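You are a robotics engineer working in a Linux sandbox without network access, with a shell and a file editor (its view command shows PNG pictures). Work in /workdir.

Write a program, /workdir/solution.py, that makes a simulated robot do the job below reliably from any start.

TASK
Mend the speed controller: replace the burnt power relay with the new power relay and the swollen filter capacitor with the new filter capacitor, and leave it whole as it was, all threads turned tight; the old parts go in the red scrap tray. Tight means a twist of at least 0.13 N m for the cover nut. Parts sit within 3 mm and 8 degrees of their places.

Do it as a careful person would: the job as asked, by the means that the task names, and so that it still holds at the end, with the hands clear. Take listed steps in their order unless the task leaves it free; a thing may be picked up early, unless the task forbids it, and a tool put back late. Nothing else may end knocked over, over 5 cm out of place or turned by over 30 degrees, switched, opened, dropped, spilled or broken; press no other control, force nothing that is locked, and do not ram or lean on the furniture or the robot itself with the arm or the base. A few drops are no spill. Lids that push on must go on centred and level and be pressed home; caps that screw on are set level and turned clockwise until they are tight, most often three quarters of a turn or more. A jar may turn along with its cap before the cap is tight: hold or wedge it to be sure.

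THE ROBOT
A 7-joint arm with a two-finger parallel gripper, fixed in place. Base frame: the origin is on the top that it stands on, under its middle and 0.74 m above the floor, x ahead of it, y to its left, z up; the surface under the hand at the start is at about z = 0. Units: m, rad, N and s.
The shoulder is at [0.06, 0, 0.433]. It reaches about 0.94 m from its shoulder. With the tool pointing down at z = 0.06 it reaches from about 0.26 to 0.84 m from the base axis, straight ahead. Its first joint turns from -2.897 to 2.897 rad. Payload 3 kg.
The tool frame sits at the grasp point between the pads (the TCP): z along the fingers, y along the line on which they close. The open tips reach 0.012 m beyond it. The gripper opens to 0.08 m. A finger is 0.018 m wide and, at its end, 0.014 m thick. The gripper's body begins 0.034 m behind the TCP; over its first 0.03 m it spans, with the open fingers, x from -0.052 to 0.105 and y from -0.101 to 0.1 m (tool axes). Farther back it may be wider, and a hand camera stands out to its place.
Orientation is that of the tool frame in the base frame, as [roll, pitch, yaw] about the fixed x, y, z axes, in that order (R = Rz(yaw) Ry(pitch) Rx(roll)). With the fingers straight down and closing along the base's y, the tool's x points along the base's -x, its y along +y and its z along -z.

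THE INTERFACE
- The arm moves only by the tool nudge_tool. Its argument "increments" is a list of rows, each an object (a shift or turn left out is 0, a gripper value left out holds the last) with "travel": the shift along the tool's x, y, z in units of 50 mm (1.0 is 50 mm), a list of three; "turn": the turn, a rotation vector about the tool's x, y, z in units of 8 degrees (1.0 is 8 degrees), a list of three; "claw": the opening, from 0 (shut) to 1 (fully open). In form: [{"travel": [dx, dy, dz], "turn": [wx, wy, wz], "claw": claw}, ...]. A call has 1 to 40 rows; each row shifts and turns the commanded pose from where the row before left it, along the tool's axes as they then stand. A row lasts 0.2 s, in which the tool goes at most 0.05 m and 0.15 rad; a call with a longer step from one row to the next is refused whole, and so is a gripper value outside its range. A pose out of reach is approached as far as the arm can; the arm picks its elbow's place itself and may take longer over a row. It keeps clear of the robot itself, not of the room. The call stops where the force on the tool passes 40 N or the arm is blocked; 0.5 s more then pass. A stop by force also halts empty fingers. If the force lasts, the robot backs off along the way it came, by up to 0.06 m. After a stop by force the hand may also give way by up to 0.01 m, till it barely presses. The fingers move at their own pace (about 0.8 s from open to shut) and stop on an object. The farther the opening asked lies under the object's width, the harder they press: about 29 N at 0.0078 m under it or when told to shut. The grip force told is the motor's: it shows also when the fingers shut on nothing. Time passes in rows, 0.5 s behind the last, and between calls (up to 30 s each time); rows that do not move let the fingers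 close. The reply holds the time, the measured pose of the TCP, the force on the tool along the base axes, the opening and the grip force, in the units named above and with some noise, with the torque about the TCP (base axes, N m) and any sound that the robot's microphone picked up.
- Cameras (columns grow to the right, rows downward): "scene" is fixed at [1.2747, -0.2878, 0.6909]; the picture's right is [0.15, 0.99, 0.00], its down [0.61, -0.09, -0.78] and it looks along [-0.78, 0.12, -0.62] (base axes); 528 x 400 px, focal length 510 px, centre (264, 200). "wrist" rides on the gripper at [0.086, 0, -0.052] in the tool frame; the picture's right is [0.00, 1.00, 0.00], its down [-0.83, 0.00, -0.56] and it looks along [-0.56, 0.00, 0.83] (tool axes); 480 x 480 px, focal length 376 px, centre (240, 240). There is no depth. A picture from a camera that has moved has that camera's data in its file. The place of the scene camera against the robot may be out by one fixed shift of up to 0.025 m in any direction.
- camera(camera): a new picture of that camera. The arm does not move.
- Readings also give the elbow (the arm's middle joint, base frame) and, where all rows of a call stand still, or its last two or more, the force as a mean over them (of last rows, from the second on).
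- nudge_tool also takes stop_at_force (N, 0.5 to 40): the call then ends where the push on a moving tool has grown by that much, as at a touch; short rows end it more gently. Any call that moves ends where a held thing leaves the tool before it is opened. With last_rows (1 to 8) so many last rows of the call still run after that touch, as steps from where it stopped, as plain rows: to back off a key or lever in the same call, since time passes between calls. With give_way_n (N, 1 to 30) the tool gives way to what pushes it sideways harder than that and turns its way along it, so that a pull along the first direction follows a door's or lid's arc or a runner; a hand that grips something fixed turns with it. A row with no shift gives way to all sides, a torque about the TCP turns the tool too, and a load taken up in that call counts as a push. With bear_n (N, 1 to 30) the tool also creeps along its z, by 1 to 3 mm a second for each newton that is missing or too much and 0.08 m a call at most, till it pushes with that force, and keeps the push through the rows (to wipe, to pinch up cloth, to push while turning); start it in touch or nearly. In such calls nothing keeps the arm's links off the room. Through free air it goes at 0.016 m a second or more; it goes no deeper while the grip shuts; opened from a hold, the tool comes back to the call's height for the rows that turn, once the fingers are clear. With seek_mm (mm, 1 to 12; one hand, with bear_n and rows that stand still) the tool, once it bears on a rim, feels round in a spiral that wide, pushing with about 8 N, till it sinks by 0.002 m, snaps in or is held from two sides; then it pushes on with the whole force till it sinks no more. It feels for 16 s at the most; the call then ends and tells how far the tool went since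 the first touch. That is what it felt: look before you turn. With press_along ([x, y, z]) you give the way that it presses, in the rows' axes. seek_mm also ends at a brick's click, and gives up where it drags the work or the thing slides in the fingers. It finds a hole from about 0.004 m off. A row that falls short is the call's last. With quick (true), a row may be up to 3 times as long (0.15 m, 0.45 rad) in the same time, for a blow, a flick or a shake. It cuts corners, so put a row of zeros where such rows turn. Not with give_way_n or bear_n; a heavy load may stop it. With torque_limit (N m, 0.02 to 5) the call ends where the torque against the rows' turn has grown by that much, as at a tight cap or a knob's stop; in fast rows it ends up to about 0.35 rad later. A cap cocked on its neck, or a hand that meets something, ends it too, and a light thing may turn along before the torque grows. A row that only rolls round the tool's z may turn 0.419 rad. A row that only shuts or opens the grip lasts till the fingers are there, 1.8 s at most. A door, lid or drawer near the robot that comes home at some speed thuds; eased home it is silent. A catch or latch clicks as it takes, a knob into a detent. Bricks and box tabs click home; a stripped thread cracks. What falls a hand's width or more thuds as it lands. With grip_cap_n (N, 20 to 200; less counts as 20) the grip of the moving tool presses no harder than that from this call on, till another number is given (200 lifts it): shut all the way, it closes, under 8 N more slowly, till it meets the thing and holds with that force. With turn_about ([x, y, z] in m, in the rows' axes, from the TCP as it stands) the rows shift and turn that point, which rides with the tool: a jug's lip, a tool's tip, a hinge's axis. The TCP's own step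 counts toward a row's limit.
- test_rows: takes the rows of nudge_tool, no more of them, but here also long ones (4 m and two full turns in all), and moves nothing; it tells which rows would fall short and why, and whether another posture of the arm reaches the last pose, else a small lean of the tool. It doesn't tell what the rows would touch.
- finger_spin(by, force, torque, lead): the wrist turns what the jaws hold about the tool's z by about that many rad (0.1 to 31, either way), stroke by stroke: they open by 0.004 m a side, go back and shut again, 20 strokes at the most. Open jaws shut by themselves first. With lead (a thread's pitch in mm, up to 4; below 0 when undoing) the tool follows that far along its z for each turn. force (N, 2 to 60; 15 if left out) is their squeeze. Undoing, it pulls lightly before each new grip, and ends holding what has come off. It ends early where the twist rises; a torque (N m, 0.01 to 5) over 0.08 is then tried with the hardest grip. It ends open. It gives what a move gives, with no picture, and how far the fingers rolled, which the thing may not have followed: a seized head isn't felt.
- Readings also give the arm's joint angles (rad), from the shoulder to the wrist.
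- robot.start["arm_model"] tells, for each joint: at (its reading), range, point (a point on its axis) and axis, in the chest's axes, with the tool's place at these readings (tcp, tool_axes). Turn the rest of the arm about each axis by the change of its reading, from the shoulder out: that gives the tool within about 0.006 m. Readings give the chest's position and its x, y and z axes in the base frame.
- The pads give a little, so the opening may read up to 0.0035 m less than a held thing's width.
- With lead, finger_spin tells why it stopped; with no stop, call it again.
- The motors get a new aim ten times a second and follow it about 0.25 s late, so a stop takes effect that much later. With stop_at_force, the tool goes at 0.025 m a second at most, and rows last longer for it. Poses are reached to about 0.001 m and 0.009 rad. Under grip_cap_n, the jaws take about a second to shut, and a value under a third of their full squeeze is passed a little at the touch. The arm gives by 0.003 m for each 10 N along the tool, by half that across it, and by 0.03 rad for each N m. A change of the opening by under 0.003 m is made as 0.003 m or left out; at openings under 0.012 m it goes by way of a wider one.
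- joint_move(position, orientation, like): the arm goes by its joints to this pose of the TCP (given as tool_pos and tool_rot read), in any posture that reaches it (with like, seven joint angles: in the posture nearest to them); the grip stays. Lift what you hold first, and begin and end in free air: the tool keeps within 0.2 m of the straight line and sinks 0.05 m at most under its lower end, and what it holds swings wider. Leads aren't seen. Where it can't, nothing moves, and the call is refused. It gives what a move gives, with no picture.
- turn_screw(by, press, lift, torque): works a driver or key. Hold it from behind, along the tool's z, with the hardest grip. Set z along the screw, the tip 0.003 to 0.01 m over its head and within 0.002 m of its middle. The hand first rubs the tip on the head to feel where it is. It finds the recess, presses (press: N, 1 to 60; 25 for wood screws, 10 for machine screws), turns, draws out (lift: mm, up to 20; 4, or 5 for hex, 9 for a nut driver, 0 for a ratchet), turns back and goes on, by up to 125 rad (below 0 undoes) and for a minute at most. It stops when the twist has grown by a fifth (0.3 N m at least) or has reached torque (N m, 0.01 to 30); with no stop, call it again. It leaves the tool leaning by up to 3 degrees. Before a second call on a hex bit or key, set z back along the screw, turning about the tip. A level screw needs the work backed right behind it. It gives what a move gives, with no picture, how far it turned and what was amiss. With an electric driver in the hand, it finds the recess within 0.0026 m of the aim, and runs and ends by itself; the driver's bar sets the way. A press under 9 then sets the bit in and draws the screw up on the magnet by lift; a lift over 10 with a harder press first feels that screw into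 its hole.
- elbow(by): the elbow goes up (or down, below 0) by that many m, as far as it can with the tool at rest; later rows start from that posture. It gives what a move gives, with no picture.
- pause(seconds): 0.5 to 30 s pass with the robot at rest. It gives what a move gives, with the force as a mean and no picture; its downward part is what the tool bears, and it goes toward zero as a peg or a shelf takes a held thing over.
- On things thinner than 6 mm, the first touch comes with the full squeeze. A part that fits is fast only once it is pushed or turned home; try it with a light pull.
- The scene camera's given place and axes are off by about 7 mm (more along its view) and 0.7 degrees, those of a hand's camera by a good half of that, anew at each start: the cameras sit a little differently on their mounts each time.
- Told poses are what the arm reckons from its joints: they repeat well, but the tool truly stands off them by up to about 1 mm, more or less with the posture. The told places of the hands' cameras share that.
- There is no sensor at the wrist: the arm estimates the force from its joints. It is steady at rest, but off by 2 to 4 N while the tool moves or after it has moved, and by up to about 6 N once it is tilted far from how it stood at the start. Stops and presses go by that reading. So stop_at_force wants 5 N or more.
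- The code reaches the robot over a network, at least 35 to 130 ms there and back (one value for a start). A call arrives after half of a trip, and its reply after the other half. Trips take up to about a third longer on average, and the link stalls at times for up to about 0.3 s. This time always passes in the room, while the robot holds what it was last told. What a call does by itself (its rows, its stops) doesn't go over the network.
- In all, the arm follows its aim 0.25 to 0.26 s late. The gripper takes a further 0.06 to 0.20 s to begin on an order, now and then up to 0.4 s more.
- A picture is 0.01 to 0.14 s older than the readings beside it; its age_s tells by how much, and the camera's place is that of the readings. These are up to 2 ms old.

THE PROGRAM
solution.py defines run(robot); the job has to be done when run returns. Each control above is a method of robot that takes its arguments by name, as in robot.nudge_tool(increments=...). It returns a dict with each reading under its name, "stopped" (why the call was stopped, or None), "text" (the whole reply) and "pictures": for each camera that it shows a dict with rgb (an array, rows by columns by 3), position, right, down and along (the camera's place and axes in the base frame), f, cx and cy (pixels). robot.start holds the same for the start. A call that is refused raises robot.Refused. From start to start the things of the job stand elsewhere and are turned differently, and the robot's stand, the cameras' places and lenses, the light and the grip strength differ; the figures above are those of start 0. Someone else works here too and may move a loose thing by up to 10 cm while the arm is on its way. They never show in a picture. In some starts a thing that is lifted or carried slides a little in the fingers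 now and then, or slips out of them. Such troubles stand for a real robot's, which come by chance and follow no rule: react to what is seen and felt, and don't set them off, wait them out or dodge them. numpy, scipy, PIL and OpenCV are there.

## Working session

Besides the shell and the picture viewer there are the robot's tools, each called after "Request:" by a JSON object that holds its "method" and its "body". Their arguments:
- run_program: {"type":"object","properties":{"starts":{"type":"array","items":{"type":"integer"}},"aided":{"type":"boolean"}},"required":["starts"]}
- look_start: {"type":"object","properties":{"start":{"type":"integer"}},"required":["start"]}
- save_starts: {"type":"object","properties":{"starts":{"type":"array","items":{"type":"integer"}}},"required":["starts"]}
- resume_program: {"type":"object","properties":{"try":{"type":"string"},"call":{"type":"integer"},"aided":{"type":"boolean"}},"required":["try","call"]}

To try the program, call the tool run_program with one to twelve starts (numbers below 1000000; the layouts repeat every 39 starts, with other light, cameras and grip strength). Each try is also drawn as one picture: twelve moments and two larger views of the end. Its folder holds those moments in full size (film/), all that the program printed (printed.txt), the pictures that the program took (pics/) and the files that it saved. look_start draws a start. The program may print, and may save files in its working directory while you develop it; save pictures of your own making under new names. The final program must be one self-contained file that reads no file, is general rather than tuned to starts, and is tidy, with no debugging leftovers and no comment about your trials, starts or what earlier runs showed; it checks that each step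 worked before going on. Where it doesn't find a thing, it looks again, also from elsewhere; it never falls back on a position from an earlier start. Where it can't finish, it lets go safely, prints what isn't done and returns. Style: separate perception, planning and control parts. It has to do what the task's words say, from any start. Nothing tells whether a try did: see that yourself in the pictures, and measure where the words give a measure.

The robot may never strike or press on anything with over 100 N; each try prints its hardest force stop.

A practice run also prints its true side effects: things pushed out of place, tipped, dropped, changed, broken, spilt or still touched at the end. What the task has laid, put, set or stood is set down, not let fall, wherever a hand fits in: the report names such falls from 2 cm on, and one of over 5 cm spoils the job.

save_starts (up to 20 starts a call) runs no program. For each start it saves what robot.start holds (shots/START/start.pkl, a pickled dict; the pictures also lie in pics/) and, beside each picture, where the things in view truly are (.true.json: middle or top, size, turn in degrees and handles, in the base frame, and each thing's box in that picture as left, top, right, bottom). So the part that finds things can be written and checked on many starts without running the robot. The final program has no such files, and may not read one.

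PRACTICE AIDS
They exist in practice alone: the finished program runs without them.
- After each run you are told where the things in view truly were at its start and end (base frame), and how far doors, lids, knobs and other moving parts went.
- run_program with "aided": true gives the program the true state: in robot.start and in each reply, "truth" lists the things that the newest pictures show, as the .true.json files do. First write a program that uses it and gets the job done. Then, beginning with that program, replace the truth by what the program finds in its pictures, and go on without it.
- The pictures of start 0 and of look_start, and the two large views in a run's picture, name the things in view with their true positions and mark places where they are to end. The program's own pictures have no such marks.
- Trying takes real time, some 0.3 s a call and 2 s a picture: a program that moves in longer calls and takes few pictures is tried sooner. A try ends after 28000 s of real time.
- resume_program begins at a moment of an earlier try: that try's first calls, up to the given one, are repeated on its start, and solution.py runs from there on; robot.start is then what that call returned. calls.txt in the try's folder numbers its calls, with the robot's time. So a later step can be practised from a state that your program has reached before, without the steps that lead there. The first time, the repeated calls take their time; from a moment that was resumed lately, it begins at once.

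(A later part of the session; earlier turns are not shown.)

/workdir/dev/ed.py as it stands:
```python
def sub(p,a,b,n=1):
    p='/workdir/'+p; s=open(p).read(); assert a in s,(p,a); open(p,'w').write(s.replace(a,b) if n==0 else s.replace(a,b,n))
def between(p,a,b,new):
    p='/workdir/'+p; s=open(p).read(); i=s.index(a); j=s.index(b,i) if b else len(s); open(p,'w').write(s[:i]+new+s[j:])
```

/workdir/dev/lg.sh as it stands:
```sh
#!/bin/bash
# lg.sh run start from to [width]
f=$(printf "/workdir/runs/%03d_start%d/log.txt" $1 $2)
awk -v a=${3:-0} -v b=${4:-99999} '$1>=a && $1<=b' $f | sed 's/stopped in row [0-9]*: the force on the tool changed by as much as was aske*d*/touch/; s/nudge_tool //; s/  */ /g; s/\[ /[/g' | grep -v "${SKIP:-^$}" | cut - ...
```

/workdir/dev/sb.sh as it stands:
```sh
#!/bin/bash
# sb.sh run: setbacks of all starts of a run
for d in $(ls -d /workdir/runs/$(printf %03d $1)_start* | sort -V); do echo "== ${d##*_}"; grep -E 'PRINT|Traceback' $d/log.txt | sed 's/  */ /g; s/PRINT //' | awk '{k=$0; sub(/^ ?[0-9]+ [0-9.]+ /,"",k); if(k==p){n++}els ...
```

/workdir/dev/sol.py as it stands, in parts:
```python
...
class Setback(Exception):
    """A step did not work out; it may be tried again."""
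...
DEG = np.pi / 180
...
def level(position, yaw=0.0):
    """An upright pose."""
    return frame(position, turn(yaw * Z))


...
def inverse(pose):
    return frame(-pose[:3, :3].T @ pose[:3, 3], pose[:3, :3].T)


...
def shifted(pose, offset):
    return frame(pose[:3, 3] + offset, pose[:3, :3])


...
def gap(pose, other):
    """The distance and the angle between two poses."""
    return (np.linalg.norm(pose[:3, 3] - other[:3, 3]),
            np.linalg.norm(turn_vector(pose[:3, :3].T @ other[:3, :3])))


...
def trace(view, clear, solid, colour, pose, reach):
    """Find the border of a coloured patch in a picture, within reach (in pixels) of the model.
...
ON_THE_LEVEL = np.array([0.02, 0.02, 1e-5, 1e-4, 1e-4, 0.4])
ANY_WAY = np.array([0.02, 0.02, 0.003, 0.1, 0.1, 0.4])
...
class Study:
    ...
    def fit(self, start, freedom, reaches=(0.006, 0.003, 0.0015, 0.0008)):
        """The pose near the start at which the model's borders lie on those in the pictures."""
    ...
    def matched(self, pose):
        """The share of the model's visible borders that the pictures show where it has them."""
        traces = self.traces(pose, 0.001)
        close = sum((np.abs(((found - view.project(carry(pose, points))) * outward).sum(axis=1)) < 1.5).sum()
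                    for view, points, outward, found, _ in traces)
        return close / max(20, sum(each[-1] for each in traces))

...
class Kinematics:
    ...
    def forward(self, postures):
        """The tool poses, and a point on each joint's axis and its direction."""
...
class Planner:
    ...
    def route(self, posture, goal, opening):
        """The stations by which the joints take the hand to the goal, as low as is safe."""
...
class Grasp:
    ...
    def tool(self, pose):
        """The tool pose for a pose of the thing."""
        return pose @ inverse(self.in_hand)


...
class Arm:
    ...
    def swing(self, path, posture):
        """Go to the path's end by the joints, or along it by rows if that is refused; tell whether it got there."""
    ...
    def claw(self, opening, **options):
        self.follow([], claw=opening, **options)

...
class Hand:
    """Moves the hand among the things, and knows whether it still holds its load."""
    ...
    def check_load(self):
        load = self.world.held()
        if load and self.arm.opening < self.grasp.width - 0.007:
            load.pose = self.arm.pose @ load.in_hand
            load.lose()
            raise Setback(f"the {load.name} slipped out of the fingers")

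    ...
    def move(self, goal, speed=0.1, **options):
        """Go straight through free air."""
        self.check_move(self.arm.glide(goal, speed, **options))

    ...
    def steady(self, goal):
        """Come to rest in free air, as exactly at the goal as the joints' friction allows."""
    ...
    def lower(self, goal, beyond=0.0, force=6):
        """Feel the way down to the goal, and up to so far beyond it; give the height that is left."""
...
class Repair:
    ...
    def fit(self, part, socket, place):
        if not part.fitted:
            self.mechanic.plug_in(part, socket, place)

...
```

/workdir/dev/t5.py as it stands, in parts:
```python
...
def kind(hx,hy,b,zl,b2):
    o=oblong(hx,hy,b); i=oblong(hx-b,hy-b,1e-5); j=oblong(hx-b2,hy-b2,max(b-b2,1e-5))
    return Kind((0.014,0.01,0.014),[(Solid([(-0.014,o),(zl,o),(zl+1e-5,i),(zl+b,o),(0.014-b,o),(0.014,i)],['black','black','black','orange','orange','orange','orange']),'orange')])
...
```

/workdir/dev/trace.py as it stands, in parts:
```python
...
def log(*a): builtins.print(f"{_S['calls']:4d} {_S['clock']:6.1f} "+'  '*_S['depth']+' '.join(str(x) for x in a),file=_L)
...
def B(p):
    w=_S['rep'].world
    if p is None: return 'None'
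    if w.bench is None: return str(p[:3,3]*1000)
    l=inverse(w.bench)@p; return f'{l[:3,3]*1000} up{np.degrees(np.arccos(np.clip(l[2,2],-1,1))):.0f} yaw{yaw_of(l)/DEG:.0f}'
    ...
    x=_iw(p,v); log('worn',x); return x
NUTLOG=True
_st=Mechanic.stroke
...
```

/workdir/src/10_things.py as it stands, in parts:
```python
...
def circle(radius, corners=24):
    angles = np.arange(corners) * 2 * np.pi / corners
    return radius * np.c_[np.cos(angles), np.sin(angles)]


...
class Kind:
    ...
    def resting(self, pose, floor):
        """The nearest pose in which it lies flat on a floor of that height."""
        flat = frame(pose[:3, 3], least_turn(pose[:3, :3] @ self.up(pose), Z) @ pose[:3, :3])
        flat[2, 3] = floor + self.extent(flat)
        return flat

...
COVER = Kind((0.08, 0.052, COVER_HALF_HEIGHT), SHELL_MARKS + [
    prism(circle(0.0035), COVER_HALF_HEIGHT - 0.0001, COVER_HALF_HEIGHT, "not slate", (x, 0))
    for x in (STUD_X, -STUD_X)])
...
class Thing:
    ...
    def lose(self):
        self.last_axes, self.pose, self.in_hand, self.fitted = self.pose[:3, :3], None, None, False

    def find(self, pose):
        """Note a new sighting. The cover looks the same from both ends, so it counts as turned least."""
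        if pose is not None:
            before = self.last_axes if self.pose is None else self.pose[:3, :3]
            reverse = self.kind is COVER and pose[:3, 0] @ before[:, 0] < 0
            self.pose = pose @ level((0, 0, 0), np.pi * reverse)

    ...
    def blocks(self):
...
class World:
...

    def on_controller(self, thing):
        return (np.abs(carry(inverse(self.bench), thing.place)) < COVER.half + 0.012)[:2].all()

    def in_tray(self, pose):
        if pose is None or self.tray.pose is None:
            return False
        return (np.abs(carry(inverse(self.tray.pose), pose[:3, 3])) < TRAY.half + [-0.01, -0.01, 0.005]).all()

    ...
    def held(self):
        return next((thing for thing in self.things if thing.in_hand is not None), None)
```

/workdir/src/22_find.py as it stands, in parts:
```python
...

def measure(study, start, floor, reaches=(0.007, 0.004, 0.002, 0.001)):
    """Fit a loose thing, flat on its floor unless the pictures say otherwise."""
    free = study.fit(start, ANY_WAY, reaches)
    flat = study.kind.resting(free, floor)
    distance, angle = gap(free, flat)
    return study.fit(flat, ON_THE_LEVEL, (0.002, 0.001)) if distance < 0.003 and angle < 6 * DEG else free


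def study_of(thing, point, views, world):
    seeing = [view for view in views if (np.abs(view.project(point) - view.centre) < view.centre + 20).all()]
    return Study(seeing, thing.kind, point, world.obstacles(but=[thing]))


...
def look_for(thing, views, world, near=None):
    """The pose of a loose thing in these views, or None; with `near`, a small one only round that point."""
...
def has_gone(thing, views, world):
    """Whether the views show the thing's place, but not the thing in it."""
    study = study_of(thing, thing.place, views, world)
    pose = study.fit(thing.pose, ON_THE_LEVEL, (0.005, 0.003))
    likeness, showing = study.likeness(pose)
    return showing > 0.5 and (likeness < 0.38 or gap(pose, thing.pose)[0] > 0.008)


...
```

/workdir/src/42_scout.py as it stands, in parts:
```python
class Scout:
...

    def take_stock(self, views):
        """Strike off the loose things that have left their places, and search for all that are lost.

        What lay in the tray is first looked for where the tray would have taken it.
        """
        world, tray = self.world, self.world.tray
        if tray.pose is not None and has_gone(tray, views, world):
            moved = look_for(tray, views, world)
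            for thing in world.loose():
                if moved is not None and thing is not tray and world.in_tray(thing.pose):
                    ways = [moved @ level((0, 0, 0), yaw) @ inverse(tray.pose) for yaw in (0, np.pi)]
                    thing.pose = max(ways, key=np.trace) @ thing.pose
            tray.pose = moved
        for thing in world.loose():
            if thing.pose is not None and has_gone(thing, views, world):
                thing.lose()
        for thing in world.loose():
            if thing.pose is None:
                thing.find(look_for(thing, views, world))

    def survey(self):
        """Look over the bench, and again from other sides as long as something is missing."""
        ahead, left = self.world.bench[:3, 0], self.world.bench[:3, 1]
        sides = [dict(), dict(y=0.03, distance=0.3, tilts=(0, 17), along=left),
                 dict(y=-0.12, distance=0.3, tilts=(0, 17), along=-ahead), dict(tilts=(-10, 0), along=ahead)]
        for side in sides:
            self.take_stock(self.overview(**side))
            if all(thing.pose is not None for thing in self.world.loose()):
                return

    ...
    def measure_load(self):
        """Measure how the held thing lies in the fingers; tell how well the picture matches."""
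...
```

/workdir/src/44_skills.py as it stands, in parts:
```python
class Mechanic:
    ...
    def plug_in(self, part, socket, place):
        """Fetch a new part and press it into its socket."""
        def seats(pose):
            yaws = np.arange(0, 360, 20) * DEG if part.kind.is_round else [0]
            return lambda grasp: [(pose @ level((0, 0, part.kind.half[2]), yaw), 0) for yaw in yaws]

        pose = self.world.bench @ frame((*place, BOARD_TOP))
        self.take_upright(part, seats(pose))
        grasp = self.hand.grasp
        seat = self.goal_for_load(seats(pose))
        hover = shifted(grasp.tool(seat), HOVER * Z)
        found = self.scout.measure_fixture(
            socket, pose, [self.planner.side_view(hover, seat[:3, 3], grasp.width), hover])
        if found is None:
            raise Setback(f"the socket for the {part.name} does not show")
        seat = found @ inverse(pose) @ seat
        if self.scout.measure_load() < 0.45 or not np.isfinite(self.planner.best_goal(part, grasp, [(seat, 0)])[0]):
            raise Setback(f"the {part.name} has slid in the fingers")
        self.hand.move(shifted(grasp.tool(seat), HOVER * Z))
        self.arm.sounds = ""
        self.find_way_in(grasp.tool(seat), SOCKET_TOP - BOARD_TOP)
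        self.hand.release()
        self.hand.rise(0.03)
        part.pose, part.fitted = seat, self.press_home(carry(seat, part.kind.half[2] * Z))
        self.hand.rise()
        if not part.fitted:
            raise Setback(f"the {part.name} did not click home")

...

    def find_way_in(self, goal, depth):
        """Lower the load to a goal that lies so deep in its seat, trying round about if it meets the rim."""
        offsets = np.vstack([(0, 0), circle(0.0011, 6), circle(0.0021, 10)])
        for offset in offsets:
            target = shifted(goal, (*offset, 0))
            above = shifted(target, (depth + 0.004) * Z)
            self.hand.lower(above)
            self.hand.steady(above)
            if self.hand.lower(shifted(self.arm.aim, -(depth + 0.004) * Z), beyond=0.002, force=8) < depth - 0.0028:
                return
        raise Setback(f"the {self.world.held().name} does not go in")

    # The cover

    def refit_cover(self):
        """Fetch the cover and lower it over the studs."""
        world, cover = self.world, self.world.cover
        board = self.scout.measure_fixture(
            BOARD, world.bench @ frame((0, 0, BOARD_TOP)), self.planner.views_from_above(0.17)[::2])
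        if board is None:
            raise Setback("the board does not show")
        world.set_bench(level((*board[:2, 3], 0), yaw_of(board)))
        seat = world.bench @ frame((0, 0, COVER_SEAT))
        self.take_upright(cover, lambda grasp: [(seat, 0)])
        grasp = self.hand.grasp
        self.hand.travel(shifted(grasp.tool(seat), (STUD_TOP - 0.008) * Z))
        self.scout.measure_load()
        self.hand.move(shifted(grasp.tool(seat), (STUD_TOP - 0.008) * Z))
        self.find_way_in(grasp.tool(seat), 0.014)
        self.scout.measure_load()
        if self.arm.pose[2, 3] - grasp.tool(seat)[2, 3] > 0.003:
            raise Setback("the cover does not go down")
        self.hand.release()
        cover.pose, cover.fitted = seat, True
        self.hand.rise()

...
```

```bash
cd /workdir/dev && cat > e.py <<'EOF'
from ed import *
between('src/22_find.py','def measure(study','def study_of','''def measure(study, start, floor, reaches=(0.007, 0.004, 0.002, 0.001)):
    """Fit a loose thing, flat on its floor unless the pictures say otherwise."""
    free = study.fit(start, ANY_WAY, reaches)
    flat = study.kind.resting(free, floor)
    distance, angle = gap(free, flat)
    if distance > 0.003 or angle > 6 * DEG:
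        return free
    flat = study.fit(flat, ON_THE_LEVEL, (0.002, 0.001))
    return free if study.matched(free) > study.matched(flat) + 0.2 else flat


''')
between('src/44_skills.py','    def find_way_in','    # The cover','''    def find_way_in(self, seat, depth):
        """Lower the load into a seat that is so deep, trying round about if it meets the rim."""
        for offset in np.vstack([(0, 0), circle(0.0011, 6), circle(0.0021, 10)]):
            above = shifted(self.hand.grasp.tool(seat), (*offset, depth + 0.004))
            self.hand.lower(above)
            self.hand.steady(above)
            if self.hand.lower(shifted(self.arm.aim, -(depth + 0.004) * Z), beyond=0.002, force=8) < 0.0032:
                return
            self.hand.move(above, 0.05)
            self.scout.measure_load()
        raise Setback(f"the {self.world.held().name} does not go in")

''')
sub('src/44_skills.py','self.find_way_in(grasp.tool(seat), SOCKET','self.find_way_in(seat, SOCKET')
sub('src/44_skills.py','self.find_way_in(grasp.tool(seat), 0.014)','self.find_way_in(seat, 0.014)')
sub('src/44_skills.py','grasp.tool(seat)[2, 3] > 0.003:','grasp.tool(seat)[2, 3] > 0.004:')
between('src/42_scout.py','    def take_stock','    def survey','''    def follow_tray(self, views):
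        """If the tray has been moved, look for it and take along what lay in it."""
        world, tray = self.world, self.world.tray
        if tray.pose is None or world.may_be_covered(tray) or not has_gone(tray, views, world):
            return
        moved = look_for(tray, views, world)
        for thing in world.loose():
            if moved is not None and thing is not tray and world.in_tray(thing.pose):
                ways = [moved @ level((0, 0, 0), yaw) @ inverse(tray.pose) for yaw in (0, np.pi)]
                thing.pose = max(ways, key=np.trace) @ thing.pose
        tray.pose = moved

    def update(self, things, views):
        """Strike off those of the things that have left their places, and search for all that are lost."""
        for thing in things:
            if thing.pose is not None and not self.world.may_be_covered(thing) and has_gone(thing, views, self.world):
                thing.lose()
        for thing in things:
            if thing.pose is None:
                thing.find(look_for(thing, views, self.world))

    def take_stock(self, views):
        """Bring the loose things up to date, first those that may hide or hold others."""
        loose = self.world.loose()
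        self.update([thing for thing in loose if thing.kind is COVER], views)
        self.follow_tray(views)
        self.update([thing for thing in loose if thing.kind is not COVER], views)

''')
sub('src/10_things.py','''    def on_controller(self''','''    def may_be_covered(self, thing):
        """Whether the loose cover may have come to lie over a thing."""
        cover = self.cover
        if thing is cover or cover not in self.loose():
            return False
        return cover.pose is None or cover.blocks()[0].distance(thing.place + 0.01 * Z) < 0.012

    def on_controller(self''')
sub('dev/trace.py','NUTLOG=True','''DROP=0.0
_tr=Hand.travel
def travel(s,goal):
    load=s.world.held()
    if 'rng' not in _S: _S['rng']=np.random.default_rng(int(_S['start']['pictures']['wrist']['rgb'].sum())+SEED)
    g=_S['rng']
    if load and g.random()<DROP and _S.get('drops',0)<6:
        _S['drops']=_S.get('drops',0)+1
        r=s.planner.route(s.arm.posture,goal,s.arm.opening); k=g.integers(len(r))
        for pose,q in r[:k]: s.arm.swing([pose],q)
        q=s.arm.posture+(r[k][1]-s.arm.posture)*g.random(); pose=s.planner.kinematics.forward(q[None])[0][0]
        s.arm.swing([pose],q); log('INJECT',load.name,B(s.arm.pose@load.in_hand))
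        s.arm.claw(s.arm.opening+0.007,rest=2); s.arm.claw(0.0,rest=1); s.check_load()
    return _tr(s,goal)
Hand.travel=travel
SEED=0
NUTLOG=False''')
sub('dev/trace.py','DROP=0.0','DROP=0.25')
sub('dev/sb.sh',"'PRINT|Traceback'","'PRINT|Traceback|INJECT'")
sub('dev/sb.sh',"grep -v 'is mended'","grep -v 'is mended' | sed 's/ slipped out of the fingers/ SLIP/; s/ is not where it was/ GONE/'")
EOF
python3 e.py && ./mk.sh dev/trace.py && python3 t8.py 2>&1 | cut -c1-100 && python3 t11.py 26 12 15 21 24 27 2>&1 | tail
```

```text
/workdir/dev/t8.py:16: RuntimeWarning: invalid value encountered in arccos
  print(s,lo,name,len(views),(p[:3,3]-tr['centre'])*1000,f"up{np.degrees(np.arccos(p[2,2])):.0f}/{tr
0 805 swollen capacitor 3 [ 1.6  1.8 -2. ] up0/0 l0.70 m0.76 gone False worn True [0. 0. 1.]
0 805 burnt relay 3 [ 2.3  1.9 -0. ] up0/0 l0.66 m0.82 gone False worn True [-0. -0.  1.]
3 899 swollen capacitor 3 [ 1.3 -0.1 -2. ] up0/0 l0.81 m0.85 gone False worn True [ 0. -0.  1.]
3 899 burnt relay 3 [ 0.9 -0.7 -0. ] up0/0 l0.86 m0.90 gone False worn True [-0.  0.  1.]
7 856 swollen capacitor 3 [-0.6 -2.5 -2.2] up9/0 l0.69 m0.69 gone False worn True [0.  0.2 1. ]
7 856 burnt relay 3 [-0.3  0.1 -0. ] up0/0 l0.78 m0.99 gone False worn True [-0.  0.  1.]
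11 789 swollen capacitor 3 [ 2.3 -0.5 -2.3] up6/0 l0.63 m0.86 gone False worn True [-0.1  0.   1. ]
11 789 burnt relay 3 [-0.3  1.1 -0. ] up0/0 l0.67 m0.96 gone False worn True [ 0. -0.  1.]
2 401 new capacitor 3 [-0.1 -0.9 -0. ] up90/90 l0.96 m0.83 gone False worn  [ 1.  -0.2  0. ]
9 558 first nut 4 [-1.4 -2.3 -0.5] upnan/180 l0.65 m0.62 gone False worn  [ 0. -0. -1.]
9 570 first nut 4 [-0.6 -0.8 -0.5] up180/180 l0.98 m0.88 gone False worn  [ 0. -0. -1.]
8 205 second nut 9 [-0.5  1.5 -0.5] up180/180 l0.79 m0.80 gone False worn  [-0.  0. -1.]
4 562 first nut 3 [ 0.3 -0.3 -0. ] up90/90 l1.01 m0.85 gone False worn  [-0.6  0.8 -0. ]
4 645 first nut LOST
27 397 new capacitor 2 [-1.4  1.6 -1.5] up8/0 l0.58 m0.84 gone False worn False [ 0.1 -0.1  1. ]
13 348 new relay 3 [ 0.9 -0.3 -0. ] up0/0 l0.84 m0.99 gone False worn False [0. 0. 1.]
15 274 burnt relay [ 1.  3. -0.] 89 0
24 416 first nut [0. 2. 2.] 83 0
24 416 burnt relay [-4. -2. -1.] 83 0
27 308 new relay [ 1. -4.  1.] 91 0
167 bad 4
```

Request:
{"method": "run_program", "body": {"starts": [31,32,33,34,35,36,37,38,15,4,9,2], "aided": true}}

```text
start 31: the program ran to its end; ended at 772 s after 503 calls; force stops 0; side effects: mend relay on the floor; picture: runs/027_start31/film.png
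truly, at the start (base frame, m): vented cover middle [0.71, 0.185, 0.055], turned 180.0 degrees; cover nut middle [0.774, 0.185, 0.083], turned -180.0 degrees; cover nut middle [0.646, 0.185, 0.083], turned -180.0 degrees; new power relay middle [0.553, 0.342, 0.01], turned 111.0 degrees; new filter capacitor middle [0.476, 0.236, 0.019], turned -105.0 degrees; red scrap tray top [0.52, 0.15, 0.012], turned 0.0 degrees; scrap tray middle [0.52, 0.15, 0.019], turned 180.0 degrees; yellow bench cloth middle [0.345, -0.088, 0.024], its own corners [[0.373, -0.152, 0.002], [0.285, -0.157, 0.021], [0.271, -0.029, 0.014], [0.456, -0.153, 0.001]], 17% lying open; speed controller leaflet middle [0.694, -0.084, 0.133], turned -174.0 degrees; speed controller base middle [0.71, 0.185, 0.045], turned 180.0 degrees; repair jig middle [0.71, 0.195, 0.006], turned 180.0 degrees
truly, at the end (base frame, m): cover nut middle [0.669, 0.355, 0.007], turned -133.0 degrees; cover nut middle [0.57, 0.25, 0.015], turned 130.0 degrees; new filter capacitor middle [0.476, 0.234, 0.019], turned -84.0 degrees; burnt power relay middle [0.55, 0.149, 0.026], turned 180.0 degrees; swollen filter capacitor middle [0.683, 0.204, 0.049], turned 180.0 degrees; red scrap tray top [0.52, 0.15, 0.012], turned 0.0 degrees; speed controller base middle [0.709, 0.184, 0.045], turned 180.0 degrees; repair jig middle [0.71, 0.195, 0.006], turned 180.0 degrees; scrap tray middle [0.52, 0.15, 0.019], turned 180.0 degrees; speed controller leaflet middle [0.694, -0.084, 0.133], turned -174.0 degrees
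Not done: fit the new relay; scrap the swollen capacitor; fi 772s setbacks 8

start 32: the program ran to its end; ended at 1515 s after 1024 calls; force stops 0; side effects: none; picture: runs/027_start32/film.png
truly, at the start (base frame, m): vented cover middle [0.371, 0.562, 0.055], turned -135.0 degrees; cover nut middle [0.417, 0.607, 0.083], turned -135.0 degrees; cover nut middle [0.326, 0.517, 0.083], turned -135.0 degrees; new power relay middle [0.205, 0.489, 0.018], turned -37.0 degrees; new filter capacitor middle [0.136, 0.507, 0.019], turned 10.0 degrees; red scrap tray top [0.262, 0.403, 0.012], turned 45.0 degrees; scrap tray middle [0.262, 0.403, 0.019], turned -135.0 degrees; speed controller base middle [0.371, 0.562, 0.045], turned -135.0 degrees; repair jig middle [0.364, 0.569, 0.006], turned -135.0 degrees
truly, at the end (base frame, m): vented cover middle [0.371, 0.56, 0.055], turned -135.0 degrees; cover nut middle [0.416, 0.606, 0.083], turned 21.0 degrees; cover nut middle [0.326, 0.516, 0.083], turned 72.0 degrees; burnt power relay middle [0.282, 0.424, 0.026], turned 60.0 degrees; swollen filter capacitor middle [0.239, 0.381, 0.029], turned -180.0 degrees; red scrap tray top [0.261, 0.402, 0.012], turned 45.0 degrees; scrap tray middle [0.261, 0.402, 0.019], turned -135.0 degrees; speed controller base middle [0.371, 0.561, 0.045], turned -135.0 degrees; repair jig middle [0.364, 0.568, 0.006], turned -135.0 degrees; speed controller leaflet middle [0.531, 0.383, 0.133], turned -139.0 degrees; yellow bench cloth middle [0.306, 0.111, 0.024], its own corners [[0.372, 0.085, 0.002], [0.313, 0.02, 0.021], [0.212, 0.101, 0.014], [0.431, 0.143, 0.001]], 17% lying open
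The controller is mended. 1515s setbacks 6

start 33: the program ran to its end; ended at 1415 s after 935 calls; force stops 0; side effects: none; picture: runs/027_start33/film.png
truly, at the start (base frame, m): vented cover middle [0.371, 0.562, 0.055], turned -135.0 degrees; cover nut middle [0.417, 0.607, 0.083], turned -135.0 degrees; cover nut middle [0.326, 0.517, 0.083], turned -135.0 degrees; new power relay middle [0.497, 0.554, 0.018], turned -143.0 degrees; new filter capacitor middle [0.132, 0.5, 0.019], turned 18.0 degrees; red scrap tray top [0.243, 0.402, 0.012], turned -64.0 degrees; speed controller leaflet middle [0.538, 0.366, 0.133], turned -137.0 degrees; yellow bench cloth middle [0.306, 0.111, 0.024], its own corners [[0.372, 0.085, 0.002], [0.313, 0.02, 0.021], [0.212, 0.101, 0.014], [0.431, 0.143, 0.001]], 17% lying open; scrap tray middle [0.243, 0.402, 0.019], turned 116.0 degrees; speed controller base middle [0.371, 0.562, 0.045], turned -135.0 degrees
truly, at the end (base frame, m): vented cover middle [0.369, 0.562, 0.055], turned -135.0 degrees; cover nut middle [0.415, 0.607, 0.083], turned 176.0 degrees; cover nut middle [0.324, 0.517, 0.083], turned 49.0 degrees; burnt power relay middle [0.229, 0.429, 0.026], turned 120.0 degrees; swollen filter capacitor middle [0.255, 0.375, 0.029], turned -120.0 degrees; red scrap tray top [0.242, 0.402, 0.012], turned -64.0 degrees; scrap tray middle [0.242, 0.402, 0.019], turned 116.0 degrees; speed controller base middle [0.37, 0.562, 0.045], turned -135.0 degrees; repair jig middle [0.363, 0.569, 0.006], turned -135.0 degrees; speed controller leaflet middle [0.538, 0.366, 0.133], turned -137.0 degrees; yellow bench cloth middle [0.306, 0.111, 0.024], its own corners [[0.372, 0.085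, 0.002], [0.313, 0.02, 0.021], [0.212, 0.101, 0.014], [0.431, 0.143, 0.001]], 17% lying open
The controller is mended. 1415s setbacks 4

start 34: the program ran to its end; ended at 1444 s after 939 calls; force stops 0; side effects: mend old relay was dropped, not set down; mend old capacitor was dropped, not set down; picture: runs/027_start34/film.png
truly, at the start (base frame, m): vented cover middle [0.633, -0.301, 0.055], turned 135.0 degrees; cover nut middle [0.678, -0.346, 0.083], turned 135.0 degrees; cover nut middle [0.588, -0.255, 0.083], turned 135.0 degrees; new power relay middle [0.566, -0.219, 0.018], turned -144.0 degrees; new filter capacitor middle [0.559, -0.107, 0.019], turned -133.0 degrees; red scrap tray top [0.461, -0.182, 0.012], turned -144.0 degrees
truly, at the end (base frame, m): vented cover middle [0.631, -0.3, 0.055], turned 135.0 degrees; cover nut middle [0.677, -0.345, 0.083], turned 167.0 degrees; cover nut middle [0.587, -0.255, 0.083], turned -166.0 degrees; burnt power relay middle [0.508, -0.184, 0.026], turned -154.0 degrees; swollen filter capacitor middle [0.46, -0.204, 0.029], turned -15.0 degrees; red scrap tray top [0.46, -0.182, 0.012], turned -144.0 degrees; scrap tray middle [0.46, -0.182, 0.019], turned 36.0 degrees; speed controller base middle [0.632, -0.3, 0.045], turned 135.0 degrees; repair jig middle [0.639, -0.293, 0.006], turned 135.0 degrees; speed controller leaflet middle [0.418, -0.499, 0.133], turned 140.0 degrees; yellow bench cloth middle [0.182, -0.235, 0.024], its own corners [[0.156, -0.301, 0.002], [0.09, -0.242, 0.021], [0.171, -0.141, 0.014], [0.214, -0.36, 0.001]], 17% lying open
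The controller is mended. 1444s setbacks 6

start 35: the program ran to its end; ended at 1682 s after 1136 calls; force stops 2, the hardest at 40 N; side effects: none; picture: runs/027_start35/film.png
truly, at the start (base frame, m): vented cover middle [0.407, 0.598, 0.055], turned -135.0 degrees; cover nut middle [0.452, 0.643, 0.083], turned -135.0 degrees; cover nut middle [0.361, 0.552, 0.083], turned -135.0 degrees; new power relay middle [0.487, 0.694, 0.018], turned -33.0 degrees; new filter capacitor middle [0.158, 0.496, 0.019], turned -60.0 degrees; red scrap tray top [0.297, 0.438, 0.012], turned 45.0 degrees; scrap tray middle [0.297, 0.438, 0.019], turned -135.0 degrees; speed controller base middle [0.407, 0.598, 0.045], turned -135.0 degrees; repair jig middle [0.4, 0.605, 0.006], turned -135.0 degrees
truly, at the end (base frame, m): vented cover middle [0.407, 0.597, 0.055], turned -135.0 degrees; cover nut middle [0.548, 0.687, 0.015], turned -14.0 degrees; cover nut middle [0.362, 0.551, 0.083], turned -174.0 degrees; speed controller base middle [0.407, 0.597, 0.045], turned -135.0 degrees; repair jig middle [0.4, 0.604, 0.006], turned -135.0 degrees; speed controller leaflet middle [0.579, 0.415, 0.133], turned -128.0 degrees; scrap tray middle [0.297, 0.438, 0.019], turned -135.0 degrees; cloth tray middle [0.887, 0.64, 0.015], turned -135.0 degrees
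Not done: tighten the second nut; check the bench 1682s setbacks 13

start 36: the program ran to its end; ended at 1152 s after 763 calls; force stops 0; side effects: mend capacitor on the floor; picture: runs/027_start36/film.png
truly, at the start (base frame, m): vented cover middle [0.76, 0.235, 0.055], turned 180.0 degrees; cover nut middle [0.824, 0.235, 0.083], turned -180.0 degrees; cover nut middle [0.696, 0.235, 0.083], turned -180.0 degrees; new power relay middle [0.702, 0.343, 0.018], turned 152.0 degrees; new filter capacitor middle [0.56, 0.416, 0.011], turned -134.0 degrees; red scrap tray top [0.57, 0.2, 0.012], turned 0.0 degrees; scrap tray middle [0.57, 0.2, 0.019], turned 180.0 degrees
truly, at the end (base frame, m): vented cover middle [0.393, 0.348, 0.035], turned -90.0 degrees; cover nut middle [0.502, 0.309, 0.015], turned -5.0 degrees; cover nut middle [0.562, 0.307, 0.015], turned -134.0 degrees; new power relay middle [0.785, 0.255, 0.046], turned 180.0 degrees; burnt power relay middle [0.601, 0.198, 0.026], turned -180.0 degrees; swollen filter capacitor middle [0.543, 0.199, 0.029], turned -60.0 degrees; red scrap tray top [0.571, 0.2, 0.012], turned 0.0 degrees; speed controller leaflet middle [0.743, -0.058, 0.133], turned -169.0 degrees; speed controller base middle [0.761, 0.235, 0.045], turned -180.0 degrees; repair jig middle [0.76, 0.245, 0.006], turned -180.0 degrees; scrap tray middle [0.571, 0.2, 0.019], turned -180.0 degrees
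Not done: fit the new capacitor; put the cover back; tighten 1152s setbacks 9

start 37: the program ran to its end; ended at 1428 s after 905 calls; force stops 0; side effects: none; picture: runs/027_start37/film.png
truly, at the start (base frame, m): vented cover middle [0.336, 0.527, 0.055], turned -135.0 degrees; cover nut middle [0.381, 0.572, 0.083], turned -135.0 degrees; cover nut middle [0.291, 0.481, 0.083], turned -135.0 degrees; new power relay middle [0.157, 0.473, 0.018], turned -69.0 degrees; new filter capacitor middle [0.15, 0.402, 0.019], turned -46.0 degrees; red scrap tray top [0.226, 0.368, 0.012], turned 45.0 degrees; speed controller leaflet middle [0.497, 0.36, 0.133], turned -133.0 degrees; yellow bench cloth middle [0.27, 0.075, 0.024], its own corners [[0.336, 0.05, 0.002], [0.277, -0.016, 0.021], [0.177, 0.065, 0.014], [0.395, 0.108, 0.001]], 17% lying open; scrap tray middle [0.226, 0.368, 0.019], turned -135.0 degrees
truly, at the end (base frame, m): vented cover middle [0.336, 0.525, 0.055], turned -135.0 degrees; cover nut middle [0.381, 0.57, 0.083], turned -85.0 degrees; cover nut middle [0.29, 0.48, 0.083], turned 105.0 degrees; burnt power relay middle [0.206, 0.344, 0.026], turned 60.0 degrees; swollen filter capacitor middle [0.247, 0.387, 0.029], turned -180.0 degrees; red scrap tray top [0.226, 0.366, 0.012], turned 45.0 degrees; scrap tray middle [0.226, 0.366, 0.019], turned -135.0 degrees; speed controller base middle [0.336, 0.525, 0.045], turned -135.0 degrees; repair jig middle [0.329, 0.533, 0.006], turned -135.0 degrees; speed controller leaflet middle [0.497, 0.36, 0.133], turned -133.0 degrees; yellow bench cloth middle [0.27, 0.075, 0.024], its own corners [[0.336, 0.05, 0.002], [0.277, -0.016, 0.021], [0.177, 0.065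, 0.014], [0.395, 0.108, 0.001]], 17% lying open
The controller is mended. 1427s setbacks 6

start 38: the program ran to its end; ended at 1436 s after 916 calls; force stops 0; side effects: none; picture: runs/027_start38/film.png
truly, at the start (base frame, m): vented cover middle [0.66, 0.135, 0.055], turned 180.0 degrees; cover nut middle [0.724, 0.135, 0.083], turned -180.0 degrees; cover nut middle [0.596, 0.135, 0.083], turned -180.0 degrees; new power relay middle [0.485, 0.178, 0.018], turned 152.0 degrees; new filter capacitor middle [0.429, 0.253, 0.019], turned -102.0 degrees; red scrap tray top [0.47, 0.1, 0.012], turned 0.0 degrees; speed controller leaflet middle [0.636, -0.161, 0.133], turned -168.0 degrees; yellow bench cloth middle [0.295, -0.138, 0.024], its own corners [[0.323, -0.202, 0.002], [0.235, -0.207, 0.021], [0.221, -0.079, 0.014], [0.406, -0.203, 0.001]], 17% lying open; scrap tray middle [0.47, 0.1, 0.019], turned 180.0 degrees; speed controller base middle [0.66, 0.135, 0.045], turned 180.0 degrees; repair jig middle [0.66, 0.145, 0.006], turned 180.0 degrees
truly, at the end (base frame, m): vented cover middle [0.661, 0.135, 0.055], turned 180.0 degrees; cover nut middle [0.725, 0.135, 0.083], turned 87.0 degrees; cover nut middle [0.597, 0.135, 0.083], turned -142.0 degrees; burnt power relay middle [0.443, 0.098, 0.026], turned -180.0 degrees; swollen filter capacitor middle [0.503, 0.099, 0.029], turned -60.0 degrees; red scrap tray top [0.471, 0.1, 0.012], turned 0.0 degrees; scrap tray middle [0.471, 0.1, 0.019], turned 180.0 degrees; speed controller base middle [0.661, 0.135, 0.045], turned 180.0 degrees; repair jig middle [0.661, 0.145, 0.006], turned 180.0 degrees; speed controller leaflet middle [0.636, -0.161, 0.133],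 turned -168.0 degrees; yellow bench cloth middle [0.295, -0.138, 0.024], its own corners [[0.323, -0.202, 0.002], [0.235, -0.207, 0.021], [0.221, -0.079, 0.014], [0.406, -0.203, 0.001]], 17% lying open
The controller is mended. 1435s setbacks 5

start 15: the program ran to its end; ended at 529 s after 348 calls; force stops 0; side effects: none; picture: runs/027_start15/film.png
truly, at the start (base frame, m): vented cover middle [0.66, 0.035, 0.055], turned 180.0 degrees; cover nut middle [0.724, 0.035, 0.083], turned -180.0 degrees; cover nut middle [0.596, 0.035, 0.083], turned -180.0 degrees; new power relay middle [0.792, 0.069, 0.018], turned 81.0 degrees; new filter capacitor middle [0.477, 0.137, 0.019], turned -99.0 degrees; red scrap tray top [0.47, 0.0, 0.012], turned 0.0 degrees; yellow bench cloth middle [0.295, -0.238, 0.024], its own corners [[0.323, -0.302, 0.002], [0.235, -0.307, 0.021], [0.221, -0.179, 0.014], [0.406, -0.303, 0.001]], 17% lying open; speed controller leaflet middle [0.659, -0.24, 0.133], turned 180.0 degrees; scrap tray middle [0.47, 0.0, 0.019], turned 180.0 degrees
truly, at the end (base frame, m): vented cover middle [0.582, 0.084, 0.068], turned -160.0 degrees; cover nut middle [0.702, 0.205, 0.007], turned 45.0 degrees; cover nut middle [0.602, 0.206, 0.007], turned -35.0 degrees; new power relay middle [0.792, 0.069, 0.018], turned 81.0 degrees; new filter capacitor middle [0.477, 0.139, 0.019], turned 89.0 degrees; burnt power relay middle [0.685, 0.056, 0.046], turned -180.0 degrees; red scrap tray top [0.47, 0.0, 0.012], turned 0.0 degrees; speed controller base middle [0.661, 0.036, 0.045], turned 180.0 degrees; repair jig middle [0.66, 0.045, 0.006], turned -180.0 degrees; scrap tray middle [0.47, 0.0, 0.019], turned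 180.0 degrees; speed controller leaflet middle [0.659, -0.24, 0.133], turned 180.0 degrees
Not done: take off the cover; scrap the burnt relay; fit the 529s setbacks 8

start 4: the program ran to its end; ended at 1661 s after 1113 calls; force stops 0; side effects: none; picture: runs/027_start4/film.png
truly, at the start (base frame, m): vented cover middle [0.583, 0.35, 0.055], turned -135.0 degrees; cover nut middle [0.629, 0.395, 0.083], turned -135.0 degrees; cover nut middle [0.538, 0.305, 0.083], turned -135.0 degrees; new power relay middle [0.575, 0.466, 0.018], turned 8.0 degrees; new filter capacitor middle [0.373, 0.293, 0.019], turned -51.0 degrees; red scrap tray top [0.474, 0.191, 0.012], turned 45.0 degrees; scrap tray middle [0.474, 0.191, 0.019], turned -135.0 degrees; speed controller base middle [0.583, 0.35, 0.045], turned -135.0 degrees; repair jig middle [0.576, 0.357, 0.006], turned -135.0 degrees
truly, at the end (base frame, m): vented cover middle [0.584, 0.35, 0.055], turned -135.0 degrees; cover nut middle [0.629, 0.395, 0.083], turned -84.0 degrees; cover nut middle [0.538, 0.305, 0.083], turned 125.0 degrees; burnt power relay middle [0.496, 0.212, 0.026], turned -150.0 degrees; swollen filter capacitor middle [0.454, 0.169, 0.029], turned 180.0 degrees; red scrap tray top [0.474, 0.191, 0.012], turned 45.0 degrees; scrap tray middle [0.474, 0.191, 0.019], turned -135.0 degrees; speed controller base middle [0.584, 0.35, 0.045], turned -135.0 degrees; repair jig middle [0.577, 0.357, 0.006], turned -135.0 degrees; speed controller leaflet middle [0.76, 0.184, 0.133], turned -135.0 degrees; yellow bench cloth middle [0.518, -0.101, 0.024], its own corners [[0.584, -0.127, 0.002], [0.525, -0.192, 0.021], [0.424, -0.111, 0.014], [0.643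, -0.069, 0.001]], 17% lying open
The controller is mended. 1660s setbacks 5

start 9: the program ran to its end; ended at 647 s after 406 calls; force stops 0; side effects: mend old relay was dropped, not set down; picture: runs/027_start9/film.png
truly, at the start (base frame, m): vented cover middle [0.407, 0.668, 0.055], turned -135.0 degrees; cover nut middle [0.452, 0.713, 0.083], turned -135.0 degrees; cover nut middle [0.361, 0.623, 0.083], turned -135.0 degrees; new power relay middle [0.195, 0.635, 0.018], turned 157.0 degrees; new filter capacitor middle [0.14, 0.604, 0.015], turned 139.0 degrees; red scrap tray top [0.248, 0.514, 0.012], turned -42.0 degrees; yellow bench cloth middle [0.341, 0.217, 0.024], its own corners [[0.407, 0.191, 0.002], [0.348, 0.126, 0.021], [0.248, 0.207, 0.014], [0.466, 0.249, 0.001]], 17% lying open; speed controller leaflet middle [0.583, 0.497, 0.133], turned -140.0 degrees
truly, at the end (base frame, m): vented cover middle [0.045, 0.462, 0.035], turned 135.0 degrees; cover nut middle [0.243, 0.746, 0.007], turned -102.0 degrees; cover nut middle [0.297, 0.671, 0.015], turned -52.0 degrees; new power relay middle [0.194, 0.635, 0.018], turned 157.0 degrees; new filter capacitor middle [0.14, 0.606, 0.015], turned 107.0 degrees; burnt power relay middle [0.484, 0.769, 0.022], turned 9.0 degrees; swollen filter capacitor middle [0.373, 0.664, 0.049], turned -135.0 degrees; red scrap tray top [0.248, 0.514, 0.012], turned -42.0 degrees; speed controller base middle [0.406, 0.668, 0.045], turned -135.0 degrees; repair jig middle [0.399, 0.675, 0.006], turned -135.0 degrees; speed controller leaflet middle [0.583, 0.497, 0.133], turned -140.0 degrees; scrap tray middle [0.248, 0.514, 0.019], turned 138.0 degrees; cloth tray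 middle [0.888, 0.71, 0.015], turned -135.0 degrees
Not done: scrap the burnt relay; fit the new relay; scrap th 648s setbacks 8

start 2: the program ran to its end; ended at 1672 s after 1162 calls; force stops 0; side effects: mend old capacitor was dropped, not set down; picture: runs/027_start2/film.png
truly, at the start (base frame, m): vented cover middle [0.71, 0.235, 0.055], turned 180.0 degrees; cover nut middle [0.774, 0.235, 0.083], turned -180.0 degrees; cover nut middle [0.646, 0.235, 0.083], turned -180.0 degrees; new power relay middle [0.65, 0.145, 0.018], turned -125.0 degrees; new filter capacitor middle [0.47, 0.351, 0.019], turned -113.0 degrees; red scrap tray top [0.526, 0.189, 0.012], turned 45.0 degrees; yellow bench cloth middle [0.345, -0.038, 0.024], its own corners [[0.373, -0.102, 0.002], [0.285, -0.107, 0.021], [0.271, 0.021, 0.014], [0.456, -0.103, 0.001]], 17% lying open; speed controller leaflet middle [0.697, -0.022, 0.133], turned 179.0 degrees
truly, at the end (base frame, m): vented cover middle [0.709, 0.236, 0.055], turned 180.0 degrees; cover nut middle [0.774, 0.235, 0.083], turned 2.0 degrees; burnt power relay middle [0.548, 0.211, 0.026], turned 31.0 degrees; swollen filter capacitor middle [0.506, 0.169, 0.029], turned 177.0 degrees; red scrap tray top [0.526, 0.19, 0.012], turned 45.0 degrees; scrap tray middle [0.526, 0.19, 0.019], turned -135.0 degrees; speed controller base middle [0.71, 0.236, 0.045], turned 180.0 degrees; repair jig middle [0.71, 0.246, 0.006], turned 180.0 degrees; speed controller leaflet middle [0.697, -0.022, 0.133], turned 179.0 degrees; yellow bench cloth middle [0.345, -0.038, 0.024], its own corners [[0.373, -0.102, 0.002], [0.285, -0.107, 0.021], [0.271, 0.021, 0.014], [0.456, -0.103, 0.001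]], 17% lying open
The controller is mended. 1672s setbacks 6
```

```bash
cd /workdir && dev/sb.sh 27 | sed 's/^\([0-9]*\) [a-z ]*: /\1 /' | grep -v ' SLIP$'
```

```text
== start2
83 INJECT first nut [ 88.7 -21.3 104.1] up2 yaw-4
411 INJECT swollen capacitor [204.1 66.1 109.8] up0 yaw-0
641 the new capacitor does not go in
772 INJECT first nut [139.2 -53. 284.8] up118 yaw-157
808 INJECT first nut [182.6 -86. 53. ] up90 yaw-51
844 INJECT first nut [217.2 -90.2 53.9] up90 yaw-51
== start4
177 INJECT cover [111.8 52.5 416.5] up3 yaw29
474 INJECT new capacitor [ 25.3 -22.1 107.1] up0 yaw96
510 INJECT new capacitor [ 38.8 -21.6 98.2] up89 yaw131
630 INJECT new capacitor [197.3 -90.4 57.5] up16 yaw92
670 INJECT new capacitor [ 24.4 -20.4 106.9] up1 yaw-108
== start9
85 INJECT first nut [ 72.3 -78.6 96.4] up3 yaw-26
298 the hand finds no way to move the burnt relay x6
406 Not done: scrap the burnt relay; fit the new relay; scrap th
== start15
152 INJECT second nut [-55.6 -29.7 110.4] up1 yaw-8
216 INJECT cover [ 92.6 -50. 88. ] up7 yaw23
240 the cover GONE x6
348 Not done: take off the cover; scrap the burnt relay; fit the
== start31
81 INJECT first nut [139.4 -65.6 115. ] up1 yaw-161
307 INJECT new relay [ 156. -156.6 56.1] up0 yaw-163
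343 INJECT new relay [ 156.9 -202.5 55.2] up53 yaw-36
376 the new relay GONE x5
503 Not done: fit the new relay; scrap the swollen capacitor; fi
== start32
147 INJECT second nut [259.9 -70.6 51.9] up0 yaw-75
223 INJECT burnt relay [143.9 30.5 136.1] up0 yaw-152
335 INJECT new relay [-24.5 -19.9 105.9] up0 yaw35
508 INJECT new capacitor [ 25.9 -19.3 107. ] up0 yaw140
562 INJECT new capacitor [ 25.3 -20.4 92.6] up0 yaw173
718 INJECT first nut [ 63.2 1.3 147.8] up1 yaw-55
== start33
272 INJECT new relay [ 82.5 -90.2 83.1] up90 yaw40
311 INJECT new relay [ 87.7 -90.7 93.4] up12 yaw-173
512 INJECT new capacitor [199.7 -90.4 74.7] up0 yaw135
644 INJECT first nut [136. -87.4 76.6] up1 yaw125
== start34
149 INJECT second nut [ 139.1 -170.3 45.7] up0 yaw75
224 INJECT burnt relay [169.4 2.4 135.9] up0 yaw66
269 INJECT new relay [117.2 -81.6 52.6] up90 yaw-4
307 INJECT new relay [119.5 -90.8 79.9] up7 yaw-135
345 INJECT new relay [119.6 -90. 65.6] up13 yaw165
490 INJECT swollen capacitor [188.6 55.6 136.1] up1 yaw-148
== start35
179 INJECT cover [ 18.8 -11.9 118.2] up2 yaw4
308 INJECT new relay [178. -84.3 50.4] up48 yaw-130
372 INJECT new relay [ 179.4 -170.3 56.9] up91 yaw-51
750 INJECT first nut [ 70.5 -11.4 136.1] up0 yaw54
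799 a move was refused (row 1 steps farther than a row can; nothing moved)
804 INJECT first nut [107.7 -43.2 107.8] up0 yaw-158
1060 INJECT second nut [-65.3 -0. 147.5] up0 yaw174
1084 the hand finds no way to move the second nut x5
1135 Not done: tighten the second nut; check the bench
== start36
275 INJECT new relay [ 92.8 -98.7 51.3] up91 yaw2
311 INJECT new relay [109.2 -88.3 49.6] up90 yaw16
523 INJECT new capacitor [ 25.6 -20.2 106.7] up0 yaw-86
565 the new capacitor is nowhere to be seen x6
763 Not done: fit the new capacitor; put the cover back; tighten
== start37
146 INJECT second nut [ -20.1 -170.1 115.2] up0 yaw-164
192 INJECT cover [-160.6 9.8 93.2] up0 yaw90
364 INJECT new capacitor [222.4 -61.4 55.1] up51 yaw86
392 the new capacitor GONE
454 INJECT new capacitor [139. -88.9 63.8] up90 yaw-27
576 INJECT cover [-159.6 8.4 84.8] up1 yaw90
== start38
304 INJECT new relay [138.1 -91.1 67.2] up0 yaw149
344 INJECT new relay [-24.7 -20.7 105.9] up0 yaw34
543 INJECT cover [-160. 18.1 85.1] up1 yaw-90
585 INJECT cover [-160.7 19.3 120.5] up1 yaw-90
```

```bash
cd /workdir && SKIP='lower\|stroke' dev/lg.sh 27 9 200 330 200 | head -50
```

```text
 203 403.3 pull False
 208 413.5 pull False
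 213 424.0 pull True
 216 426.0 measure_load [0.9 -0.6 11.2] pitch-14.0 m0.93 second nut [-63.7 0.3 119.2] up0 yaw-0 err[1.1 0.4 -1.8] t0
 216 426.0 put_down
 220 430.4 measure_load [0.4 -0.7 15.4] pitch-13.5 m0.93 second nut [58.6 -170.8 37.9] up1 yaw-15 err[0.6 0.8 -2.1] t0
 222 434.4 ! touch F [2.1, -1.8, 2.4] z 0.0196 o 0.0204
 223 435.5 release [61.7 -168.8 19.6] up166 yaw47
 224 436.9 STEP take off the cover
 234 446.5 take_stock scrap tray [220.6 -4. 19. ] up0 yaw93 err[-0.8 0.3 -0. ] t0 | first nut [74.5 -79.1 14.5] up0 yaw135 err[0.2 -0.2 -0.5] t0 | second nut [58.8 -170.8 6.5] up0 yaw-15 err[0.5 0.6 -
 234 446.5 pick cover
 238 451.4 recheck cover [1. 0.2 48. ] up0 yaw-0 err[-1.7 -1.3 0. ] t0 m0.98
 242 457.6 grip o0.0398 f31.5 tilt0 askew0 planned[-0.1 0.3 42.1]
 245 461.3 measure_load [1.3 -0.4 42. ] pitch1.2 m0.84 cover [0.1 -0.1 118.9] up1 yaw-0 err[-0.2 0.7 -0.1] t0
 245 461.3 put_down
 250 468.1 measure_load [0.7 -0.4 42.2] pitch1.9 m0.71 cover [399.6 -111.3 63. ] up1 yaw-90 err[-0.2 0.4 -0. ] t1
 252 471.9 ! touch F [1.0, 0.8, -0.1] z 0.0707 o 0.0398
 253 473.1 release [400.7 -111.8 70.7] up179 yaw90
 254 474.4 STEP scrap the burnt relay
 264 483.3 take_stock cover [400.1 -109.8 28. ] up0 yaw-90 err[0.4 0. -0. ] t0 | scrap tray [220.6 -4. 19. ] up0 yaw93 err[-0.8 0.3 -0. ] t0 | first nut [74.5 -79.1 14.5] up0 yaw135 err[0.2 -0.2 -0.5]
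 264 483.3 pick burnt relay
 268 487.2 recheck burnt relay [-23.5 -20.1 46. ] up0 yaw-0 err[-0.8 -0.6 0. ] t0 m0.96
 272 493.5 grip o0.0194 f31.4 tilt8 askew0 planned[-0.4 0. 9. ]
 273 495.3 ! pop F [2.6, -0.7, -2.6] z 0.0902 o 0.0194
 275 496.0 measure_load [1.4 -0.7 9.7] pitch9.0 m0.97 burnt relay [-24.7 -21.2 80.6] up1 yaw-0 err[0.3 1. -0.4] t0
 275 496.0 put_down
 276 497.3 PRINT scrap the burnt relay: the burnt relay slipped out of the fingers
 276 497.3 let_go
 277 497.7 ! stopped in row 1: the held thing left the tool; the commanded pose is F [1.9, -1.0, 0.0] z 0.1455 o 0.0
 289 508.7 take_stock cover [400.1 -109.8 28. ] up0 yaw-90 err[0.4 0. -0. ] t0 | scrap tray [220.6 -4. 19. ] up0 yaw93 err[-0.8 0.3 -0. ] t0 | first nut [74.5 -79.1 14.5] up0 yaw135 err[0.2 -0.2 -0.5]
 289 508.7 inspect burnt relay
 298 521.9 = burnt relay [-126.8 -16.5 22. ] up90 yaw-46 err[-0.2 -0.1 -0. ] t90
 298 521.9 PRINT scrap the burnt relay: the hand finds no way to move the burnt relay
 298 521.9 let_go
 310 533.8 take_stock cover [400.1 -109.8 28. ] up0 yaw-90 err[0.4 0. -0. ] t0 | scrap tray [220.6 -4. 19. ] up0 yaw93 err[-0.8 0.3 -0. ] t0 | first nut [74.5 -79.1 14.5] up0 yaw135 err[0.2 -0.2 -0.5]
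 310 533.8 inspect burnt relay
 319 546.4 = burnt relay [-126.9 -16.2 22. ] up90 yaw-12 err[0.1 -0.2 -0. ] t90
 319 546.4 PRINT scrap the burnt relay: the hand finds no way to move the burnt relay
 319 546.4 let_go
```

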